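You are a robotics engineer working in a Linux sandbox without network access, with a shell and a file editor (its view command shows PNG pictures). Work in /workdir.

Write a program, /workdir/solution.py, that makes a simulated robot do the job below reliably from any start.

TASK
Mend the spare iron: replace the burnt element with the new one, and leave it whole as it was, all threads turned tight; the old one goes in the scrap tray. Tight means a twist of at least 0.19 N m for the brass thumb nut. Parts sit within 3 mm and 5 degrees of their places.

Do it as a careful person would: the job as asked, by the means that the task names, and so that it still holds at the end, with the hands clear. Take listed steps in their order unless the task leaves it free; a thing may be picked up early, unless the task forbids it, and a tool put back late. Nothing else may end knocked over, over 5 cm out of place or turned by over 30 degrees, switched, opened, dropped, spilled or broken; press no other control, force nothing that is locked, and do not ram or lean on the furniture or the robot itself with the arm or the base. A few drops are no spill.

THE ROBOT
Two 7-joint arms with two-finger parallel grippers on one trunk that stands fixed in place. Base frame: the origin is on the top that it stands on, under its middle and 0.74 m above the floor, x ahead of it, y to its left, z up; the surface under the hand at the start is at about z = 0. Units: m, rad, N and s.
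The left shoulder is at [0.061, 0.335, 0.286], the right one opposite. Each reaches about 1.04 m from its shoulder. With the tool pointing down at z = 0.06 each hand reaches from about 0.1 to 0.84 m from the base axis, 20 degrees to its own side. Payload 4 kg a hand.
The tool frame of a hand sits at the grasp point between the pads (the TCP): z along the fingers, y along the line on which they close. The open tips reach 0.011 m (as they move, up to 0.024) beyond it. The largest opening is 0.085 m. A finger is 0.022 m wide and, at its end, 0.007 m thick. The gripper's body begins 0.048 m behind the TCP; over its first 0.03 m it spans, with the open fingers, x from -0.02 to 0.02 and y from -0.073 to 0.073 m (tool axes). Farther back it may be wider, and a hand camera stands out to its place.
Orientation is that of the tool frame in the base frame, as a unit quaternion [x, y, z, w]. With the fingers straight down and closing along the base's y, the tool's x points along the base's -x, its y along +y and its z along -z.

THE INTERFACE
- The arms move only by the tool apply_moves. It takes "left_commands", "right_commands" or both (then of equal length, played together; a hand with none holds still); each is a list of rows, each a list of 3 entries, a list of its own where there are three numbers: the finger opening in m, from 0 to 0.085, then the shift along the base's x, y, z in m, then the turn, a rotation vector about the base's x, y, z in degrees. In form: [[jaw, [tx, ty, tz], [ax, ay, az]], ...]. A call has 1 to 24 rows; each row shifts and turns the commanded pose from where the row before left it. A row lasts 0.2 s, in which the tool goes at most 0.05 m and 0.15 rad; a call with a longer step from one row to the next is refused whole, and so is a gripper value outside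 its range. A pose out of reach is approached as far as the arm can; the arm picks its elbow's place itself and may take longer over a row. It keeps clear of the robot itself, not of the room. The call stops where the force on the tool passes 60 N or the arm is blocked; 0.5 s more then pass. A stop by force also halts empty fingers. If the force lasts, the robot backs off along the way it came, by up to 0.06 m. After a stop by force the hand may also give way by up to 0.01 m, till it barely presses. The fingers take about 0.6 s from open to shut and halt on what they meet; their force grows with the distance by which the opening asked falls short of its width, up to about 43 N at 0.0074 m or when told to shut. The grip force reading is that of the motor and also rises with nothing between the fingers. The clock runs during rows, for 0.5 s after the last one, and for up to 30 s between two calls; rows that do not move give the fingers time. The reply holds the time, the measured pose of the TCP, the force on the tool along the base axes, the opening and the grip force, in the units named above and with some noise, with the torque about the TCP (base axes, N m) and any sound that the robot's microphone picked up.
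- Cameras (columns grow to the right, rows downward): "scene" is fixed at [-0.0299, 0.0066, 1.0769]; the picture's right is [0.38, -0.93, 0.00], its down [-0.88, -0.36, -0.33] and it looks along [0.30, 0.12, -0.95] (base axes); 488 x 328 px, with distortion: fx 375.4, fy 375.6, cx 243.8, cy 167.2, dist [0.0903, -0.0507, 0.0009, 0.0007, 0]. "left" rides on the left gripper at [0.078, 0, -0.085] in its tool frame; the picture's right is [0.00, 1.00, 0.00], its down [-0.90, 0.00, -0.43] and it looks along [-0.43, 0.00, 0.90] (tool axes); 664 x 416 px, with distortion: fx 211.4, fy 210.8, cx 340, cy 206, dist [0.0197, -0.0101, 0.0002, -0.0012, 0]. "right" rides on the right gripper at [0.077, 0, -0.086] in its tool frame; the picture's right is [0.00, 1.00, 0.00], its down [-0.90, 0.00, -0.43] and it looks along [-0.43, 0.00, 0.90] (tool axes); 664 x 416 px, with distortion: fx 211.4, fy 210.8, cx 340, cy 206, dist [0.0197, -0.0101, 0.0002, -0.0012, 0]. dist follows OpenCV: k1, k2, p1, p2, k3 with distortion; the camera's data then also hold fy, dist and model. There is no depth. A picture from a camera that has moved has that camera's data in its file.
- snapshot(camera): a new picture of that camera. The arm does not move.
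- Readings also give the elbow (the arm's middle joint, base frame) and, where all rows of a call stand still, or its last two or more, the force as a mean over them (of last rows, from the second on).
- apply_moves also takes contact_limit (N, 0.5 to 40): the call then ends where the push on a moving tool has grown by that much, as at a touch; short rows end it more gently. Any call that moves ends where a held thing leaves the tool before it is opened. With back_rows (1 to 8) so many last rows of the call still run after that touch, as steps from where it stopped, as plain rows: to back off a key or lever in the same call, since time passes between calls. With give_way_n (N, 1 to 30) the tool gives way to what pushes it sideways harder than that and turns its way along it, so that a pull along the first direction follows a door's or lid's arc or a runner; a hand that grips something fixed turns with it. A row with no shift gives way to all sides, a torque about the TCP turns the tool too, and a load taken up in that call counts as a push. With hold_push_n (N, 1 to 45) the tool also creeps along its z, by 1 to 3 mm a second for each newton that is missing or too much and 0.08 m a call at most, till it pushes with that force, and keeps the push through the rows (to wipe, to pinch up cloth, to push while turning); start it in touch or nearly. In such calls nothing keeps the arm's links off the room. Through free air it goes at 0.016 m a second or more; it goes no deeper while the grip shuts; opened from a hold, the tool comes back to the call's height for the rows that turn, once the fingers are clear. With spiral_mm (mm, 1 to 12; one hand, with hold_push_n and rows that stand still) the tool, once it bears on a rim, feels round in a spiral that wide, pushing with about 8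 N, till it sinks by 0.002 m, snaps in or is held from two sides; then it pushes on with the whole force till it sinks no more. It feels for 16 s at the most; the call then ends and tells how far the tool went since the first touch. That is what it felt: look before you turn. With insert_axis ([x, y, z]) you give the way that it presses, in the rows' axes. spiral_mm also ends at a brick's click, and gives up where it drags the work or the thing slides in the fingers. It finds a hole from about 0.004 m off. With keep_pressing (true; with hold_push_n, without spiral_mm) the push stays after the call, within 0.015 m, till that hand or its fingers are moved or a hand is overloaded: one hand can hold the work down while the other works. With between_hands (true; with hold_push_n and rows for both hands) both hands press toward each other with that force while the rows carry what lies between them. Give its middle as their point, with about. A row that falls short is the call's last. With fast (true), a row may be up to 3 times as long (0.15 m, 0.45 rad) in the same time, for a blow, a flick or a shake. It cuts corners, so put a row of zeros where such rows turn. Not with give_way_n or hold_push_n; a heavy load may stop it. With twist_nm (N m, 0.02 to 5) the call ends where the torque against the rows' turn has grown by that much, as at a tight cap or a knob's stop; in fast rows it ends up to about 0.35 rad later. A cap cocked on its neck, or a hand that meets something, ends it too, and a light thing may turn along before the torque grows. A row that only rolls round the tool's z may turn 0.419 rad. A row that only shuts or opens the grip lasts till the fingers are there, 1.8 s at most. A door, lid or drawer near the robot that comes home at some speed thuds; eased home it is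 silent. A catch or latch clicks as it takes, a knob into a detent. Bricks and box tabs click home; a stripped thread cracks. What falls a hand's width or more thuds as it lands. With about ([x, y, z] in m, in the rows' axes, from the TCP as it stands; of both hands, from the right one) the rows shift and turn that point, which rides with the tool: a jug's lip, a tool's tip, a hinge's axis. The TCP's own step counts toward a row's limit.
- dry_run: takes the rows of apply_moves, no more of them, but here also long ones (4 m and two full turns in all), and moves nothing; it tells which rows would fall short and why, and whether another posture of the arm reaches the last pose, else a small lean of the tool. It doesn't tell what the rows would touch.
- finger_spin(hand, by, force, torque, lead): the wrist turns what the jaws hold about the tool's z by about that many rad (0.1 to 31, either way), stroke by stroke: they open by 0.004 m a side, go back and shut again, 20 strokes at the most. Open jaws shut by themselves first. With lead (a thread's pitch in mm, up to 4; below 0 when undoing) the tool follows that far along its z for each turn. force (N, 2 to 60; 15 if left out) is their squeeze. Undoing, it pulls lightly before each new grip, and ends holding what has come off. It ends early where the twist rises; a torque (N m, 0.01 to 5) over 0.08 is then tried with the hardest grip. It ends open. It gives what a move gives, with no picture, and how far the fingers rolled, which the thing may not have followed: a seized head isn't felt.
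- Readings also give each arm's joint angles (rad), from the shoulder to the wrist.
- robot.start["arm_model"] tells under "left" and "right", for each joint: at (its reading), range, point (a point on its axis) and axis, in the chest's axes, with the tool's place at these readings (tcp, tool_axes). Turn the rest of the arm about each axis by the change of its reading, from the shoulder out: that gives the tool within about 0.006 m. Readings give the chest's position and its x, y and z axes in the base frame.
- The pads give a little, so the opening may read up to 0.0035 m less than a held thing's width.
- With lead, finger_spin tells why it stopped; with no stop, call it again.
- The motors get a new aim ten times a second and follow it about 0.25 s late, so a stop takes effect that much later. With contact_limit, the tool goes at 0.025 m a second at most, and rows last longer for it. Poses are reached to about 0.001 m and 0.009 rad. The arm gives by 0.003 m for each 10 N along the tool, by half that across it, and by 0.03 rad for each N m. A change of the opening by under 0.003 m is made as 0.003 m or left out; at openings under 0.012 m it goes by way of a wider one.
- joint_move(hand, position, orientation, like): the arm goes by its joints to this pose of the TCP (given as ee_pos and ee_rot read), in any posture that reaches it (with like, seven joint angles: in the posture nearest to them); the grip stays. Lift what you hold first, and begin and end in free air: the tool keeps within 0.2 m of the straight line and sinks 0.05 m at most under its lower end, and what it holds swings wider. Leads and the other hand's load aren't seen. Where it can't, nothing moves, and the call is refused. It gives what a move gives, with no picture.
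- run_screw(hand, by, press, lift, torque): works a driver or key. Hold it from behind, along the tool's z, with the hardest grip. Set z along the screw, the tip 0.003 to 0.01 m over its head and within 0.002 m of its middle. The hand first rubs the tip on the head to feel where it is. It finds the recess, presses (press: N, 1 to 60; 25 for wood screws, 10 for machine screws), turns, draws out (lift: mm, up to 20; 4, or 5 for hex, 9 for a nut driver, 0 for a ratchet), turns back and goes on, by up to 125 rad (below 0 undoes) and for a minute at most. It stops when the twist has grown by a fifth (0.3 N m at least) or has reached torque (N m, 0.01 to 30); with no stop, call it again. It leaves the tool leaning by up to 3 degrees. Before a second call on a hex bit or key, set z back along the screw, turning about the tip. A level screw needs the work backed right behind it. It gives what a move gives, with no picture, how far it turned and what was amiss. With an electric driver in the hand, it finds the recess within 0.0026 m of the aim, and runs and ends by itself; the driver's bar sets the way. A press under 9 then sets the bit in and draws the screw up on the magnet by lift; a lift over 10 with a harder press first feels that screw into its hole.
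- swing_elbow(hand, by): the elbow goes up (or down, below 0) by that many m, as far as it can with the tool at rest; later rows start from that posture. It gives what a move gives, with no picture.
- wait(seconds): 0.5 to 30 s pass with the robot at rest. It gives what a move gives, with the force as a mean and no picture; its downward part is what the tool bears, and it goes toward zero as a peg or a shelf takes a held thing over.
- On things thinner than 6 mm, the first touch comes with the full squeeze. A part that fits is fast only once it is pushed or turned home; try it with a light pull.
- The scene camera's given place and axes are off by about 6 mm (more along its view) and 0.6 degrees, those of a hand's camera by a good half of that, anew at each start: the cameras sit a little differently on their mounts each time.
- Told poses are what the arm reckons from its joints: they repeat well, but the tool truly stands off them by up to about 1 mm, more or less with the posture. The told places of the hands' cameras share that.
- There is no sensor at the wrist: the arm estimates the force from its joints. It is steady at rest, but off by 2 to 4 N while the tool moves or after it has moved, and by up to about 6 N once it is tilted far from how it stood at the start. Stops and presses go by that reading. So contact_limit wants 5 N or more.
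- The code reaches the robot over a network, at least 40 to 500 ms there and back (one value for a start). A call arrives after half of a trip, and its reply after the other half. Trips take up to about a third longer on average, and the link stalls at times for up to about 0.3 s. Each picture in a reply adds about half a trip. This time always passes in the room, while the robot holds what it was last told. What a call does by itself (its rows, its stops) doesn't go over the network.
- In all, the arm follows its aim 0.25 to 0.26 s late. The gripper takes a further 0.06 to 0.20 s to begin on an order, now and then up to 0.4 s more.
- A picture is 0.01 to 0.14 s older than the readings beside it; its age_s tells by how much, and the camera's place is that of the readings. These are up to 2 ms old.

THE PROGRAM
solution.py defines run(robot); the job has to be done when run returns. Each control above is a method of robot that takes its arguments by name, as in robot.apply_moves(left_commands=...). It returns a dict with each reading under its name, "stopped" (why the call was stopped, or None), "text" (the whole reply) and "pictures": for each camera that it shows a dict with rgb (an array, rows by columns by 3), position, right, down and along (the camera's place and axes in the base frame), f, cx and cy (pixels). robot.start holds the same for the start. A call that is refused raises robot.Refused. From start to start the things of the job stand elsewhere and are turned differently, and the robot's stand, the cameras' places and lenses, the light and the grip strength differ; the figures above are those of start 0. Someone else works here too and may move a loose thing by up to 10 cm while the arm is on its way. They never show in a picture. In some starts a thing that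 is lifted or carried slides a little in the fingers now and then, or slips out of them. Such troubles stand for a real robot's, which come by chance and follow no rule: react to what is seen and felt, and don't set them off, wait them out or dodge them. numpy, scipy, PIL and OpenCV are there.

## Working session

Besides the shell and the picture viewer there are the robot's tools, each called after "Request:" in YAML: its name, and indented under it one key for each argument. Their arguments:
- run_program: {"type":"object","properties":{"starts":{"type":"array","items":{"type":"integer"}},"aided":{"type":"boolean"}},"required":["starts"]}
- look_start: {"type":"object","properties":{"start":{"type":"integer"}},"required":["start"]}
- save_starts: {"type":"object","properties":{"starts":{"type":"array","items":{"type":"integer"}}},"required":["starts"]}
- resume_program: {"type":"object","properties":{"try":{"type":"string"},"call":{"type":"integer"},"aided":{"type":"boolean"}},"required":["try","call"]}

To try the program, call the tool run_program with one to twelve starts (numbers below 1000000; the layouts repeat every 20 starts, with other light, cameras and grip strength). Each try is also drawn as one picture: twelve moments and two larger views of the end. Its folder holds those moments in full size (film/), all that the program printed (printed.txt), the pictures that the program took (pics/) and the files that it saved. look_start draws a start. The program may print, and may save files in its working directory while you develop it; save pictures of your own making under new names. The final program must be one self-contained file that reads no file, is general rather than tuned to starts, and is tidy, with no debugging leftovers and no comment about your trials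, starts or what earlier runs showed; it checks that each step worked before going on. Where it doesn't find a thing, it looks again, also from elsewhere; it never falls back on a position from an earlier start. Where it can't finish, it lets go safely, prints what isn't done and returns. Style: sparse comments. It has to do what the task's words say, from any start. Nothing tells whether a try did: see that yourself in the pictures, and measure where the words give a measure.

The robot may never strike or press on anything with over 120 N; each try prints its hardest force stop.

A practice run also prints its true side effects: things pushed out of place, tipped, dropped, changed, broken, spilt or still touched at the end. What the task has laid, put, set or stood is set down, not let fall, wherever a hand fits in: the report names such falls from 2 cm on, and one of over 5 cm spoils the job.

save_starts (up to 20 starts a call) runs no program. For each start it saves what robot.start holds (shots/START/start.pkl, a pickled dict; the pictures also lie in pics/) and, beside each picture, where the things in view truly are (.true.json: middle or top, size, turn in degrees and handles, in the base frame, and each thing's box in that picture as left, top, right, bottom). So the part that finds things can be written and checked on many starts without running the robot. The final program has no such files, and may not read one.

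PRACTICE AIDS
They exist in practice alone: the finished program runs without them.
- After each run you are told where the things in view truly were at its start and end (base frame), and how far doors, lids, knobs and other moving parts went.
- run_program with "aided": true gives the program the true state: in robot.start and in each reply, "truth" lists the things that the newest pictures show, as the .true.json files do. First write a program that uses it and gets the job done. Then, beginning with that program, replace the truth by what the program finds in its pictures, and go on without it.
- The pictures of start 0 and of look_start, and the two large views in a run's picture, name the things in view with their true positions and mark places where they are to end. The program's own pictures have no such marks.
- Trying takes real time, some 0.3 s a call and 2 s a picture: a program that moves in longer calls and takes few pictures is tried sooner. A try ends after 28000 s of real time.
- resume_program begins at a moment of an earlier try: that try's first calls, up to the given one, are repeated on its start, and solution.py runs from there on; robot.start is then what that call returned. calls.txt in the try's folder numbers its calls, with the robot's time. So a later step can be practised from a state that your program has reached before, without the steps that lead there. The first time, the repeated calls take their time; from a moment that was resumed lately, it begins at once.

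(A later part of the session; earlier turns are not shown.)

View /workdir/v/a.png

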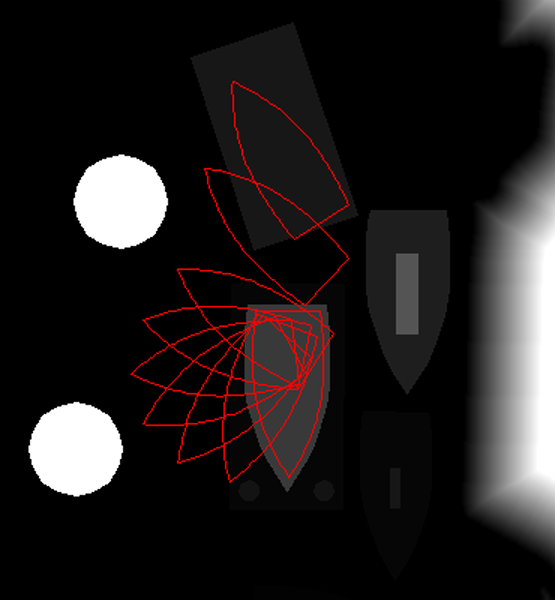

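```bash
cd /workdir && ls && wc -l src/*.py && cat src/a_head.py src/b_view.py src/c_parts.py
```

```text
build.py
dev
pics
runs
shots
solution.py
src
start0
v
   73 src/a_head.py
  205 src/b_view.py
  124 src/c_parts.py
  123 src/d_find.py
  231 src/e_arm.py
  355 src/f_bench.py
  312 src/g_job.py
 1423 total
"""Replaces the burnt element of the spare iron and screws the iron together again."""
import copy
import itertools

import cv2
import numpy as np
from scipy.spatial.transform import Rotation, Slerp

MM = 0.001
UP = np.array([0.0, 0.0, 1.0])


class Trouble(Exception):
    """A step did not work."""


def unit(v):
    return v / (np.linalg.norm(v, axis=-1, keepdims=True) + 1e-12)


def wrap(degrees):
    return (degrees + 180) % 360 - 180


def rot(vector):
    return cv2.Rodrigues(np.asarray(vector, float))[0]


def rotvec(R):
    return Rotation.from_matrix(R).as_rotvec()


def rot_z(degrees):
    return rot(UP * np.radians(degrees))


def rot_y(degrees):
    return rot([0, np.radians(degrees), 0])


class Pose:
    def __init__(self, p, R=None, yaw=0.0):
        self.p = np.array(p, float)
        self.R = rot_z(yaw) if R is None else R

    def __matmul__(self, other):
        return Pose(self.at(other.p), self.R @ other.R)

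    def at(self, points):
        return np.asarray(points, float) @ self.R.T + self.p

    def inv(self):
        return Pose(-self.R.T @ self.p, self.R.T)

    def moved(self, shift):
        return Pose(self.p + shift, self.R)

    def at_height(self, z):
        return Pose([self.p[0], self.p[1], z], self.R)

    def turned(self, degrees):
        return Pose(self.p, rot_z(degrees) @ self.R)

    def level(self, z):
        return Pose([self.p[0], self.p[1], z], yaw=self.yaw)

    @property
    def yaw(self):
        return np.degrees(np.arctan2(-self.R[0, 1], self.R[1, 1]))

    @property
    def tilt(self):
        return np.degrees(np.arccos(min(1.0, abs(self.R[2, 2]))))


# ---------------------------------------------------------------- pictures

class View:
    """A hand camera's picture, with the correction of the camera's mount."""

    def __init__(self, picture, tool, opening, mount):
        self.rgb = picture['rgb']
        self.light = (self.rgb.astype(np.float32) / 255) ** 2.2
        self.focal = np.array([picture['f'], picture['fy']])
        self.middle = np.array([picture['cx'], picture['cy']])
        self.dist = np.array(picture['dist'], float)
        u, _, vt = np.linalg.svd(np.array([picture[k] for k in ('right', 'down', 'along')], float).T)
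        self.told = Pose(picture['position'], u @ vt)
        self.tool, self.opening = tool, opening
        self.set_mount(mount)

    def set_mount(self, mount):
        self.camera = self.told @ Pose(mount[:3], rot(mount[3:]))
        self.mask = np.pad(np.full(np.subtract(self.rgb.shape[:2], 6), 255, np.uint8), 3)
        self.mask = self.without(self.tool.at(body) for body in gripper_bodies(self.opening)).mask

    def without(self, bodies):
        """The same view with these convex bodies masked out."""
        view = copy.copy(self)
        view.mask = self.mask.copy()
        for body in bodies:
            body = body[(body - self.camera.p) @ self.camera.R[:, 2] > 0.005]
            if len(body) > 2:
                corners = self.project(body, clip=False).clip(-5000, 5000)
                cv2.fillConvexPoly(view.mask, cv2.convexHull(corners.round().astype(np.int32)), 0)
        return view

    def project(self, points, clip=True):
        d = (points - self.camera.p) @ self.camera.R
        depth = np.maximum(d[..., 2], 1e-3)
        x, y = d[..., 0] / depth, d[..., 1] / depth
        k1, k2, p1, p2, k3 = self.dist
        r2 = np.minimum(x * x + y * y, 4.5)
        k = 1 + r2 * (k1 + r2 * (k2 + r2 * k3))
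        uv = np.stack([x * k + 2 * p1 * x * y + p2 * (r2 + 2 * x * x),
                       y * k + 2 * p2 * x * y + p1 * (r2 + 2 * y * y)], -1) * self.focal + self.middle
        return np.where((r2 >= 4.5)[..., None], -1e3, uv) if clip else uv

    def sample(self, image, uv, how=cv2.INTER_LINEAR):
        uv = np.asarray(uv, np.float32)
        if uv.ndim == 2:
            return cv2.remap(image, uv[None], None, how)[0]
        return cv2.remap(image, uv, None, how)

    def shows(self, uv):
        return self.sample(self.mask, uv, cv2.INTER_NEAREST) > 0

    def from_above(self, z, middle, reach, step):
        """The plane at height z as a map: columns run along x, rows along y."""
        ticks = np.arange(-reach, reach + step / 2, step)
        x, y = np.meshgrid(middle[0] + ticks, middle[1] + ticks)
        points = np.stack([x, y, np.full_like(x, z)], -1)
        uv = self.project(points)
        return self.sample(self.rgb, uv, cv2.INTER_CUBIC).astype(np.float32), self.shows(uv), points


def gripper_bodies(opening):
    """Boxes in the tool frame that enclose the gripper."""
    def slab(*sections):
        return np.array([[x, y, z] for half, near, far, z in sections for x in (-half, half) for y in (near, far)])

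    gap, tip = opening / 2, tip_length(opening)
    bodies = [slab((0.015, -0.04, 0.04, -0.048), (0.033, -0.04, 0.04, -0.065))]
    for side in (1, -1):
        for sections in (((0.011, gap, gap + 0.008, tip), (0.011, gap, gap + 0.009, tip - 0.038)),
                         ((0.008, gap + 0.006, gap + 0.013, tip - 0.018), (0.013, gap + 0.005, gap + 0.026, tip - 0.05)),
                         ((0.018, gap + 0.003, gap + 0.024, tip - 0.047), (0.018, 0.008, 0.06, -0.085))):
            bodies.append(slab(*sections) * [1, side, 1])
    return bodies


def tip_length(opening):
    return 0.0245 - 0.0135 * (opening / 0.085) ** 2.5


class Shape:
    """Points along a thing's edges and dark lines. With green, only edges that are green inside count."""

    FIELDS = 'points', 'tangents', 'sign', 'line', 'facing', 'radius'

    def __init__(self, *strokes, green=False):
        self.green = green
        for name, columns in zip(self.FIELDS, zip(*strokes)):
            setattr(self, name, np.concatenate(columns))

    def seen_from(self, view, pose, index=slice(None)):
        points, tangents = pose.at(self.points[index]), self.tangents[index] @ pose.R.T
        return points + self.radius[index, None] * unit(np.cross(tangents, view.camera.p - points)), tangents


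def stroke(corners, z, step=3, closed=True, sign=0, line=False, side=0, trim=0.0, radius=0.0):
    """Edge points along a polygon in mm.

    sign is 1 where an anticlockwise polygon is dark inside. side 1 keeps the edges that face away from
    the camera, -1 those that face it. With a radius, the polygon is the axis of a rod.
    """
    corners = np.array([(*c, z)[:3] for c in corners], float)
    points, tangents = [], []
    for a, b in zip(corners, np.roll(corners, -1, 0) if closed else corners[1:]):
        length = np.linalg.norm(b - a)
        count = max(1, round(length * (1 - 2 * trim) / step))
        share = trim + (1 - 2 * trim) * (np.arange(count) + 0.5) / count
        points.append(a + (b - a) * share[:, None])
        tangents.append(np.tile((b - a) / length, (count, 1)))
    points, tangents = np.vstack(points) * MM, np.vstack(tangents)
    each = np.ones(len(points))
    return points, tangents, each * sign, each * line > 0, np.cross(UP, tangents) * side, each * radius * MM


def circle(x, y, radius, count=16):
    a = np.arange(count) * 2 * np.pi / count
    return np.stack([np.cos(a), np.sin(a)], 1) * radius / np.cos(np.pi / count) + [x, y]


def box(x0, x1, y0, y1):
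    return [(x0, y0), (x1, y0), (x1, y1), (x0, y1)]


def trace(view, shape, pose, reach):
    """Searches across each point of the shape for its edge or line in the picture."""
    points, tangents = shape.seen_from(view, pose)
    uv = view.project(points)
    along = unit(view.project(points + 1e-4 * tangents) - uv)
    across = along[:, ::-1] * [-1, 1]
    seen = view.shows(uv) & view.shows(uv + 2 * across) & view.shows(uv - 2 * across)
    seen &= np.sum((view.camera.p - points) * (shape.facing @ pose.R.T), 1) >= 0
    index = np.flatnonzero(seen)
    if not len(index):
        return index, np.zeros((0, 2)), np.zeros((0, 2)), np.zeros(0)
    uv, along, across = uv[index], along[index], across[index]
    offsets = np.arange(-reach - 2, reach + 2.25, 0.5)
    spots = uv[:, None] + across[:, None] * offsets[:, None]
    profile = sum(view.sample(view.light, spots + k * along[:, None], cv2.INTER_CUBIC) for k in (-1, 0, 1)) / 3
    profile /= (profile.mean((1, 2), keepdims=True).clip(0) + 0.004) ** 0.55
    slope = profile[:, 4:-2] - profile[:, 2:-4]
    sign = shape.sign[index, None]
    response = np.linalg.norm(slope, axis=2) * (slope[..., 0] * sign >= 0)
    if shape.green:
        green = np.log((profile[..., 1].clip(0) + 0.01) / (profile[..., 0].clip(0) + 0.01))
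        response *= green[:, :-6] - green[:, 6:] > 0.35
    grey = profile.mean(2)
    valley = np.minimum(grey[:, 6:], grey[:, :-6]) + (grey[:, 6:] + grey[:, :-6]) / 2 - 2 * grey[:, 3:-3]
    response = np.where(shape.line[index, None], valley, response) * view.shows(spots[:, 3:-3])
    before, here, after = response[:, :-2], response[:, 1:-1], response[:, 2:]
    offsets = offsets[4:-4]
    best = np.argmax(here * ((here >= before) & (here > after)) / (1 + (offsets / reach * 1.5) ** 2), 1)
    a, b, c = (r[np.arange(len(best)), best] for r in (before, here, after))
    peak = (b >= a) & (b > c)
    shift = offsets[best] + 0.25 * (a - c) / np.minimum(a - 2 * b + c, -1e-9) * peak
    return index, uv + across * shift[:, None], across, np.clip((b - 0.015) / 0.06, 0, 1) * peak


def misses(view, shape, pose, traced):
    index, found, across, _ = traced
    return np.sum((view.project(shape.seen_from(view, pose, index)[0]) - found) * across, 1)


def solve(residuals, size, prior, scale):
    """Gauss-Newton with Cauchy weights; residuals(x) gives misses and their weights."""
    x = np.zeros(size)
    miss, weight = residuals(x)
    jacobian = np.stack([(residuals(x + 1e-6 * e)[0] - miss) / 1e-6 for e in np.eye(size)], 1)
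    offset, spread = prior
    for _ in range(8):
        w = weight / (1 + ((miss + jacobian @ x) / scale) ** 2) / (1 + scale ** 2)
        x = -np.linalg.solve(jacobian.T @ (jacobian * w[:, None]) + np.diag(spread ** -2.0),
                             jacobian.T @ (w * miss) + offset / spread ** 2)
    return x


def fit(views, shape, pose, spread, reaches=(6, 4, 3, 2, 2)):
    """Moves the shape onto its edges. spread: freedom along and about its axes in mm and degrees.

    Returns the pose, the share of its visible edges that were met, and the share that is visible.
    """
    spread = np.array(spread, float) * ([MM] * 3 + [np.pi / 180] * 3)
    middle = shape.points.mean(0)
    start, total = pose, np.zeros(6)

    def placed(x):
        turn = rot(x[3:])
        return start @ Pose(middle + x[:3] - turn @ middle, turn)

    for reach in reaches:
        traces = [trace(view, shape, pose, reach) for view in views]
        weight = np.concatenate([t[3] for t in traces])
        if weight.sum() < 6:
            return pose, 0.0, 0.0

        def residuals(x):
            trial = placed(total + x)
            return np.concatenate([misses(v, shape, trial, t) for v, t in zip(views, traces)]), weight

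        total = total + solve(residuals, 6, (total, spread), reach / 5)
        pose = placed(total)
    miss, _ = residuals(np.zeros(6))
    met = np.mean((abs(miss) < 0.7) * np.minimum(1, 2 * weight))
    return pose, met, len(weight) / len(shape.points) / len(views)


# ---------------------------------------------------------------- the parts
# Their sizes are in mm from the heel hole, x toward the nose, z up from the underside.

SPAN = 181
HOLES = np.array([[0, 0, 0], [SPAN * MM, 0, 0]])
TRAY_FLOOR, MAT_TOP, SOLE_TOP, THREAD_TOP, STUD_TOP = 0.004, 0.009, 0.0202, 0.063, 0.067


def half_width(x, heel, tip, half):
    widest = heel + 0.3 * (tip - heel)
    back = np.clip(widest - x, 0, None) / (widest - heel)
    front = np.clip(x - widest, 0, None) / (tip - widest)
    return half * (1 - 0.1 * back ** 2 - front ** 2.2)


def outline(heel, tip, half, cut=0):
    x = np.linspace(heel, tip - cut, 41)
    y = half_width(x, heel, tip, half)
    return list(zip(x, -y))[:-1] + list(zip(x, y))[::-1]


def sheet(z, radius):
    return [stroke(outline(-12, 210, 47.5), z, step=4, side=1)] + [
        stroke(circle(x, 0, radius, 12), z, side=1) for x in (0, SPAN)]


def wires():
    k = np.arange(20)
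    x = -5.07 + 4.01 * k
    y = np.where(k % 2, 7.7, half_width(x, -12, 210, 47.5) - 4.3)
    return [stroke(list(zip(x[run], side * y[run])), 3, step=5, closed=False, line=True, trim=0.25)
            for side in (1, -1) for run in (slice(7), slice(15, None))]


def pins():
    return [stroke(circle(37.6, y, 2.1, 12), 23.5, sign=1) for y in (-6, 6)]


def raised(corners, low, high, closed=True):
    return [stroke(corners, z, step=2, closed=closed, sign=1, side=side, trim=0.1) for z, side in ((low, -1), (high, 1))]


def rod(a, b, radius, sign=0):
    return [stroke(ends, 0, step=2, closed=False, sign=sign, radius=radius) for ends in ((a, b), (b, a))]


def cover_edges():
    top, bevel = outline(-12.4, 212, 47.5), outline(-16, 215, 51.1)
    return [stroke(top[12:-12], 36, step=4, closed=False, side=1), stroke([top[-1], top[0]], 36, closed=False),
            stroke(bevel[-14:] + bevel[:14], 31.5, step=4, closed=False, side=1),
            *raised(box(18.9, 47, 21.9, 42), 36, 38.6),
            *raised([(48, 16), (37, 16), (37, -16), (48, -16)], 36, 39, closed=False),
            stroke(circle(43, -33, 4.1, 12), 36), stroke(circle(0, 0, 3.7, 12), 36),
            *(stroke(circle(x, 32, 1.8, 6), 39.5, sign=-1) for x in (26, 40))]


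def handle_edges():
    """The handle's outline as the hand that holds it sees it."""
    bend = np.array([122.5, 0, 80])
    ways = [0.01 * np.array([np.cos(a), np.sin(a), 0]) for a in np.radians(np.arange(15, 166, 15))]
    return rod((68, 0, 85), (82, 0, 85), 12.1, 1) + [
        stroke([bend - way, bend + way], 0, closed=False, sign=1, radius=12.1) for way in ways]


def prism(corners, low, high):
    return np.array([(x, y, z) for z in (low, high) for x, y in corners]) * MM


class Part:
    """What a thing looks like and how it is held.

    Its patches, at the height face, pass the test named by colour, and a rim round them does not.
    The finger tips end at grip and find it width wide. On the iron its underside rests at seat,
    and the studs enter its holes at entry.
    """

    def __init__(self, name, shape, footprint, top, colour, face, patches=None, rim=10, held=None, handle=None,
                 grip=(0, 0, 0), width=0, seat=0.0, entry=0):
        self.name, self.shape, self.held = name, shape, held or shape
        self.bodies = [prism(footprint, 0, top)] + ([] if handle is None else [handle])
        self.footprint = self.bodies[0][:len(footprint)]
        self.middle = (self.footprint.max(0) + self.footprint.min(0)) / 2
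        border = stroke(footprint, 0, step=6)[0]
        self.spots = np.vstack([border[::2], (border[::4] + self.middle) / 2, self.footprint[len(footprint) // 2]])
        self.radius = np.linalg.norm(self.footprint - self.middle, axis=1).max()
        self.colour, self.face, self.rim = colour, face * MM, rim * MM
        self.patches = [np.array([(x, y, 0) for x, y in patch]) * MM for patch in patches or [footprint]]
        self.grip, self.width, self.seat, self.entry = np.array(grip) * MM, width * MM, seat, entry * MM

    def at(self, pose, swell=0.0):
        return [pose.at(body + swell * unit(body - body.mean(0))) for body in self.bodies]


def element(name):
    return Part(name, Shape(*sheet(3, 3.75), *wires(), *pins()), outline(-12, 210, 47.5), 3, 'not bare', 3,
                rim=20, handle=prism(box(28, 46, -12, 12), 3, 25), grip=(37, 0, 5), width=24, seat=SOLE_TOP)


def nut(name):
    shape = Shape(stroke(circle(0, 0, 12.15, 32), 14), stroke(circle(0, 0, 3.3, 24), 14, sign=1),
                  stroke(circle(0, 0, 12.15, 24), 0, side=-1))
    return Part(name, shape, circle(0, 0, 12.5), 14, 'brass', 12, grip=(0, 0, 6), width=24, seat=0.057)


MAT = Part('mat', Shape(stroke(box(-150, 150, -75, 75), 8.2, step=5, sign=1, side=1), green=True),
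           box(-150, 150, -75, 75), 8.2, 'green', 8.2, rim=15,
           patches=[box(-150, -126, -75, 75), box(126, 150, -75, 75), box(-150, 150, -75, -58), box(-150, 150, 58, 75)])
TRAY = Part('scrap tray', Shape(stroke(box(-135, 135, -72.5, 72.5), 28, step=5, side=1, trim=0.08)),
            box(-135, 135, -72.5, 72.5), 28, 'red', 24, rim=15)
SOLE = Shape(stroke(outline(-20.5, 227.4, 56.9, 6)[1:-1], 0, step=4, closed=False, side=1),
             stroke([(-20.5, 45), (-20.5, -45)], 0, step=4, closed=False, side=1))
SOLE_BODY = prism(outline(-20.5, 227.4, 56.9), 0, 47)
BLOCK = Shape(stroke([(30, -12), (46.3, -12), (46.3, 12), (30, 12)], 22, step=2, closed=False, trim=0.1), *pins())
BURNT, NEW = element('burnt element'), element('new element')
PLATE = Part('pressure plate', Shape(*sheet(8, 4.1), stroke([(25.3, 14), (25.3, -14)], 8, step=2, closed=False)),
             outline(-12, 210, 47.5), 8, 'not bare', 8, rim=20, handle=prism(box(62, 114, -6, 6), 8, 26),
             grip=(88, 0, 12), width=12, seat=SOLE_TOP + 0.003)
COVER = Part('cover', Shape(*cover_edges(), stroke(circle(SPAN, 0, 3.7, 12), 36)), outline(-20, 223, 55.5), 36,
             'not bare', 25, rim=20,
             held=Shape(*cover_edges(), *handle_edges()), handle=prism(box(37, 143, -14, 14), 36, 100),
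             grip=(90.3, 0, 69), width=23, seat=0.022, entry=28)
NUTS = nut('heel nut'), nut('nose nut')
```

```bash
cd /workdir && cat src/d_find.py src/e_arm.py
```

```text
# ---------------------------------------------------------------- finding things

FLAT = (4, 4, 0.01, 0.01, 0.01, 3)
LEVEL = (4, 4, 1, 0.15, 0.15, 3)
UPRIGHT = (3, 3, 2, 0.01, 0.01, 0.01)
LOOSE = (6, 6, 6, 6, 6, 6)


def disc(radius):
    return cv2.getStructuringElement(cv2.MORPH_ELLIPSE, (2 * round(radius) + 1,) * 2)


def colour_tests(view, image):
    """How well each spot of a map passes each test, from 0 to 1; colours are taken against the table's."""
    def channels(rgb):
        r, g, b = np.moveaxis(np.log(rgb.clip(0) + np.float32(12)), -1, 0)
        return r - g, g - b, g

    def above(value, limit, blur):
        return np.clip((value - limit) / blur / 2 + 0.5, 0, 1)

    red, yellow, bright = channels(view.rgb[view.mask > 0][::7])
    wooden = (red > 0) & (red < 0.35) & (yellow > 0.08) & (yellow < 0.55) & (bright > np.percentile(bright, 35))
    table = [np.median(c[wooden]) for c in (red, yellow, bright)] if wooden.sum() > 50 else (0.15, 0.25, 5.2)
    red, yellow, bright = (c - t for c, t in zip(channels(cv2.GaussianBlur(image, (0, 0), 0.7)), table))
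    bare = above(red + yellow, -0.1, 0.08) * above(-red, -0.16, 0.04) * above(-yellow, -0.27, 0.05) * above(bright, -0.9, 0.1)
    green = above(-red, 0.23, 0.06)
    return {'green': green, 'red': above(red, 0.4, 0.1),
            'brass': above(yellow, 0.25, 0.1) * above(-red, -0.35, 0.1), 'scorched': above(red, 0.01, 0.1),
            'bare': bare, 'not bare': (1 - bare) * (1 - green)}


def colour_map(views, test, z, middle, reach, step):
    """The test's outcome over the plane at height z, from -1 to 1, and the map's points. Near views count most."""
    total, count = 0, 1e-6
    for view in views:
        image, shown, points = view.from_above(z, middle, reach, step)
        distance = np.linalg.norm(points - view.camera.p, axis=2)
        weight = shown * (distance < 0.75) / distance ** 3
        total, count = total + weight * (2 * colour_tests(view, image)[test] - 1), count + weight
    return (total / count).astype(np.float32), points


def stencil(part, yaw, step):
    """Weights for a map: positive over the part's patches, negative round them."""
    half = int((part.radius + part.rim) / step) + 2
    inside = np.zeros((2 * half + 1,) * 2, np.uint8)
    for patch in part.patches:
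        corners = ((patch - part.middle) @ rot_z(yaw).T)[:, :2] / step + half
        cv2.fillPoly(inside, [(corners * 16).round().astype(np.int32)], 1, shift=4)
    rim = (cv2.distanceTransform(1 - inside, cv2.DIST_L2, 3) < part.rim / step) & (inside == 0)
    return (inside / inside.sum() - rim / rim.sum()).astype(np.float32) / 2


def candidates(views, part, z, middle, reach, yaws):
    """Poses within reach of middle where the colours suit the part, the likeliest first."""
    step = 0.003 if part.radius > 0.05 else 0.0015
    evidence, points = colour_map(views, part.colour, z + part.face, middle, reach + part.radius + part.rim, step)
    within = np.linalg.norm(points[..., :2] - middle[:2], axis=2) <= reach
    peaks = []
    for yaw in yaws:
        score = cv2.filter2D(evidence, -1, stencil(part, yaw, step), borderType=cv2.BORDER_CONSTANT) * within
        tops = np.argwhere((score > 0.15) & (score == cv2.dilate(score, np.ones((11, 11), np.uint8))))
        peaks += [(score[r, c], points[r, c], yaw) for r, c in tops]
    kept = []
    for score, point, yaw in sorted(peaks, key=lambda peak: -peak[0]):
        if all(np.linalg.norm(point - p) > 0.02 or abs(wrap(yaw - a)) > 25 for _, p, a in kept):
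            kept.append((score, point, yaw))
            if len(kept) == 6:
                break
    return [(Pose([*point[:2], z], yaw=yaw) @ Pose(-part.middle), score) for score, point, yaw in kept]


def settle(views, shape, pose, spread, nudge=0.004):
    """Fits from the pose, then from poses round the best fit while that helps. Returns what fit does."""
    middle = shape.points.mean(0)
    best = fit(views, shape, pose, spread)
    for _ in range(4):
        before = best[1]
        for x, y, yaw in ((2, 0, 0), (-2, 0, 0), (0, 1, 0), (0, -1, 0), (0, 0, 3), (0, 0, -3), (1, 0, 0), (-1, 0, 0)):
            if best[1] > 0.8:
                return best
            if abs(yaw) > 10 * spread[5]:
                continue
            start = pose @ Pose(middle + nudge * np.array([x, y, 0]), yaw=yaw) @ Pose(-middle)
            other = fit(views, shape, start, spread)
            if other[1] > best[1] + 0.03:
                best = other
        if best[1] == before:
            break
        pose = best[0] if max(spread[3:5]) < 1 else Pose(best[0].p, pose.R)
    return best


def sure(result):
    return result[1] > 0.58 and result[2] > 0.2


def calibrate(views, mat):
    """Works out how a hand's camera sits on its mount from several views of the mat."""
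    spread = np.array([0.005] * 3 + [0.008] * 3 + [0.01, 0.01, 0.0004, 0.001, 0.001, 0.05, 0.2])
    x = np.zeros(13)

    def placed(x):
        for view in views:
            view.set_mount(x[:6])
        return Pose(mat.p + x[6:9], rot(x[9:12]) @ mat.R)

    for reach in (20, 14, 10, 6, 4, 3, 2, 2):
        pose = placed(x)
        traces = [trace(view, MAT.shape, pose, reach) for view in views]
        weight = np.concatenate([t[3] for t in traces])

        def residuals(change):
            trial = placed(x + change)
            miss = [misses(view, MAT.shape, trial, t) for view, t in zip(views, traces)]
            return np.concatenate(miss) + x[12] + change[12], 4 * weight

        x = x + solve(residuals, 13, (x, spread), reach / 4)
    met = np.sum((abs(residuals(np.zeros(13))[0]) < 0.5) & (weight > 0.3))
    return x[:6], placed(x).level(0), met


# ---------------------------------------------------------------- the arms

DOWN = np.diag([-1.0, 1.0, -1.0])
UPPER_ARM, FOREARM, HAND, TIPS = 0.4208, 0.3143, 0.3095, 0.024
TRAVEL_HEIGHT, WIDE_OPEN = 0.18, 0.085
STILL = [0.0, 0.0, 0.0]
HAND_CORNERS = np.array([(x, side * y, z) for side in (1, -1)
                         for x, y, z in ((0, 0.03, 0.02), (0, 0.075, -0.048), (0.1, 0.02, -0.07))])


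def hand_at(point, yaw, tilt=0):
    return Pose(point, rot_z(yaw) @ rot_y(tilt) @ DOWN)


def grip_on(part, turn=0, tilt=0):
    """The hand's pose in the part's frame. Unturned, the camera is on the heel's side; tilt leans away from it."""
    lean = np.radians(tilt)
    tips = part.grip + rot_z(turn) @ [-0.006 * np.tan(lean), 0, 0.011 * abs(np.sin(lean))]
    return hand_at(tips, turn, tilt) @ Pose([0, 0, -TIPS])


def azimuth(v):
    return np.degrees(np.arctan2(v[1], v[0]))


def gap(a, b):
    """The distance and the angle between two poses."""
    return np.linalg.norm(a.p - b.p), np.degrees(np.linalg.norm(rotvec(a.R @ b.R.T)))


def near(a, b, distance, angle):
    return all(np.less(gap(a, b), (distance, angle)))


def between(a, b, share):
    return Pose(a.p + (b.p - a.p) * share, rot(rotvec(b.R @ a.R.T) * share) @ a.R)


def line(a, b, step=0.04):
    distance, angle = gap(a, b)
    count = int(max(distance / step, angle / 7.5)) + 1
    return [between(a, b, s) for s in np.arange(1, count + 1) / count]


def within_reach(wrist):
    """Places of the wrist, from the shoulder, that are easy to reach and near these."""
    x, y, z = wrist.T
    least = np.sqrt(np.maximum(0.27 ** 2, 0.37 ** 2 - (z - UPPER_ARM) ** 2))
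    most = np.sqrt(np.maximum(0.68 ** 2 - z ** 2, 0.16))
    scale = np.clip(np.hypot(x, y), least, most) / np.hypot(x, y)
    return np.array([x * scale, y * scale, z]).T


def rows_along(places, turns):
    """Poses along a finely sampled way, a row's length apart."""
    angles = np.degrees((turns[1:] * turns[:-1].inv()).magnitude())
    effort = np.cumsum([0, *np.maximum(np.linalg.norm(np.diff(places, axis=0), axis=1) / 0.038, angles / 7) + 1e-6])
    marks = np.linspace(0, effort[-1], int(effort[-1]) + 2)
    points = np.array([np.interp(marks, effort, column) for column in places.T]).T
    return [Pose(point, R) for point, R in zip(points, Slerp(effort, turns)(marks).as_matrix())]


class Arm:
    """One arm. pose is where the hand is measured to be, aim where it was told to go."""

    def __init__(self, robot, side):
        self.robot, self.side = robot, side
        self.sign = 1 if side == 'left' else -1
        points = np.array(robot.start['arm_model'][side]['point'])
        self.shoulder = robot.start['chest position'] + np.array([*points[0, :2], points[1, 2]])
        self.mount = np.zeros(6)
        self.load, self.hold, self.origin = None, None, None
        self.note(robot.start)
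        self.aim, self.jaw = self.pose, min(self.width, WIDE_OPEN)

    def note(self, reply):
        def reading(name):
            return np.array(reply[f'{self.side}_{name}'], float)

        self.pose = Pose(reading('ee_pos'), Rotation.from_quat(reading('ee_rot')).as_matrix())
        self.width, self.joints, self.elbow = float(reading('grip_width')), reading('joint angles'), reading('elbow')
        self.force = reading('mean force' if f'{self.side}_mean force' in reply else 'wrist_force')

    def call(self, control, aim=None, **arguments):
        """Runs one of the robot's controls, which should end at the aim. Returns why it was stopped, if it was."""
        try:
            reply = getattr(self.robot, control)(**arguments)
        except self.robot.Refused as refusal:
            raise Trouble(f'the robot refused: {refusal}') from None
        self.note(reply)
        self.aim = aim if aim and not reply['stopped'] and near(aim, self.pose, 0.0025, 2) else self.pose
        return reply['stopped']

    def wrist(self, pose):
        return pose.p - HAND * pose.R[:, 2] - self.shoulder

    def roll(self, pose):
        """How far the hand is rolled from the middle of its range."""
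        return (pose.yaw - azimuth(self.wrist(pose))) % 360 - 180

    def rolled(self, point, roll):
        return hand_at(point, azimuth(point - self.shoulder) + roll - 180)

    def comfort(self, *poses):
        """1 where all the poses are easy to reach, 0 at the arm's limits."""
        worst = 1.0
        for pose in poses:
            wrist = self.wrist(pose)
            stretch, fold = np.linalg.norm(wrist), np.linalg.norm(wrist - UPPER_ARM * UP)
            worst = min(worst, (stretch - 0.24) / 0.07, (0.72 - stretch) / 0.07, (fold - 0.32) / 0.06,
                        (172 - abs(self.roll(pose))) / 25)
        return worst

    def eased(self, pose):
        """A pose near this one that is easy to reach."""
        pose = pose.moved(within_reach(self.wrist(pose)) - self.wrist(pose))
        roll = self.roll(pose)
        return pose.turned(np.clip(roll, -165, 165) - roll)

    def posture(self, pose):
        """The joint angles for an upright hand with the elbow up."""
        wrist = self.wrist(pose)
        stretch = np.clip(np.linalg.norm(wrist), 0.2, 0.73)
        a, b = UPPER_ARM, FOREARM
        lean = np.arccos(wrist[2] / stretch) - np.arccos((a * a + stretch ** 2 - b * b) / (2 * a * stretch))
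        bend = np.pi - np.arccos((a * a + b * b - stretch ** 2) / (2 * a * b))
        turn, roll = -self.sign * np.radians([azimuth(wrist), self.roll(pose)])
        return [float(q) for q in (turn, lean, 0, bend, 0, np.pi - lean - bend, roll)]

    def follow(self, path, **options):
        """Moves through the poses, one to a row. Returns why it was stopped, if it was."""
        for first in range(0, len(path), 24):
            poses = [self.aim] + path[first:first + 24]
            shifts = np.diff(np.round([pose.p - self.aim.p for pose in poses], 4), axis=0).round(4)
            turns = [np.degrees(rotvec(b.R @ a.R.T)).round(3) for a, b in zip(poses, poses[1:])]
            rows = [[self.jaw, shift.tolist(), turn.tolist()] for shift, turn in zip(shifts, turns)]
            stopped = self.call('apply_moves', poses[-1], **{f'{self.side}_commands': rows}, **options)
            if stopped:
                return stopped
            if shifts.any() or np.any(turns):
                self.aim = between(self.aim, self.pose, 0.2)
            if not near(self.aim, poses[-1], 0.012, 2):
                return 'it fell short'
        return None

    def glide(self, path):
        stopped = self.follow(path)
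        if stopped:
            self.check_load()
            raise Trouble(f'the {self.side} arm was stopped: {stopped}')

    def go(self, target, step=0.04):
        for _ in range(3):
            self.glide(line(self.aim, target, step))
            if near(self.pose, target, 0.0025, 2):
                return
        raise Trouble(f'the {self.side} arm falls short of {target.p.round(3)}')

    def feel(self, target, limit=8):
        """Goes to the target unless it touches something twice at the same place. Returns how far it fell short."""
        last = None
        for _ in range(5):
            start, way = self.aim, target.p - self.aim.p
            if not self.follow(line(start, target, 0.004), contact_limit=limit):
                return 0.0
            self.check_load()
            self.aim = between(start, target, np.clip((self.pose.p - start.p) @ way / (way @ way), 0, 1))
            short = np.linalg.norm(target.p - self.aim.p)
            if short < 0.002 or last is not None and abs(short - last) < 0.0015:
                break
            last = short
            self.rise(-0.003 * np.sign(way[2]))
        return short

    def rise(self, height, step=0.02):
        self.glide(line(self.aim, self.aim.moved(height * UP), step))

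    def spin(self, degrees):
        count = int(abs(degrees) / 23) + 1
        self.glide([self.aim.turned(degrees * (k + 1) / count) for k in range(count)])

    def route(self, target, height, detour):
        """The hand's places and orientations on a way round the shoulder at this height.

        detour moves two points of the straight way: the wrist along x, y and z, and the roll.
        """
        roll = self.roll(self.aim)
        roll += 360 * round((-self.sign * np.degrees(self.joints[6]) - roll) / 360)
        knots = np.linspace([*self.wrist(self.aim), roll], [*self.wrist(target), self.roll(target)], 4)
        knots[1:3] = (knots[1:3] + detour).clip([0.1, -1, -1, -165], [1, 1, 1, 165])
        s = np.linspace(0, 1, 91)
        way = np.array([np.interp(s, np.linspace(0, 1, 4), column) for column in knots.T]).T
        leans = Slerp([0, 1], Rotation.from_matrix([end.turned(-end.yaw).R for end in (self.aim, target)]))(s)
        way[:, 2] = np.maximum(way[:, 2], height - HAND * leans.apply(UP)[:, 2] - self.shoulder[2])
        wrists = within_reach(way[:, :3])
        turns = Rotation.from_rotvec(np.outer(azimuth(wrists.T) + way[:, 3] - 180, UP), degrees=True) * leans
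        return self.shoulder + wrists + HAND * turns.apply(UP), turns

    def raise_elbow(self):
        lean = self.posture(self.pose)[1]
        low = self.shoulder[2] + UPPER_ARM * np.cos(lean) - self.elbow[2]
        if self.joints[1] < 0 < lean and not self.load:
            self.unfold(self.pose)
        elif low > 0.015:
            self.call('swing_elbow', hand=self.side, by=float(low))

    def unfold(self, target):
        try:
            self.call('joint_move', hand=self.side, position=target.p.tolist(), like=self.posture(target),
                      orientation=Rotation.from_matrix(target.R).as_quat().tolist())
        except Trouble:
            self.go(self.eased(target.at_height(self.pose.p[2])))

    def grip(self, jaw):
        if jaw != self.jaw:
            self.jaw = float(jaw)
            self.follow([self.aim])

    def weigh(self):
        self.follow([self.aim] * 3)
        return self.force[2]

    def check_load(self):
        if self.load and self.width < self.load.width - 0.008:
            raise Trouble(f'the {self.load.name} slipped out of the fingers')

    def look(self):
        picture = self.robot.snapshot(camera=self.side)['pictures'][self.side]
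        return View(picture, self.pose, self.width, self.mount)
```

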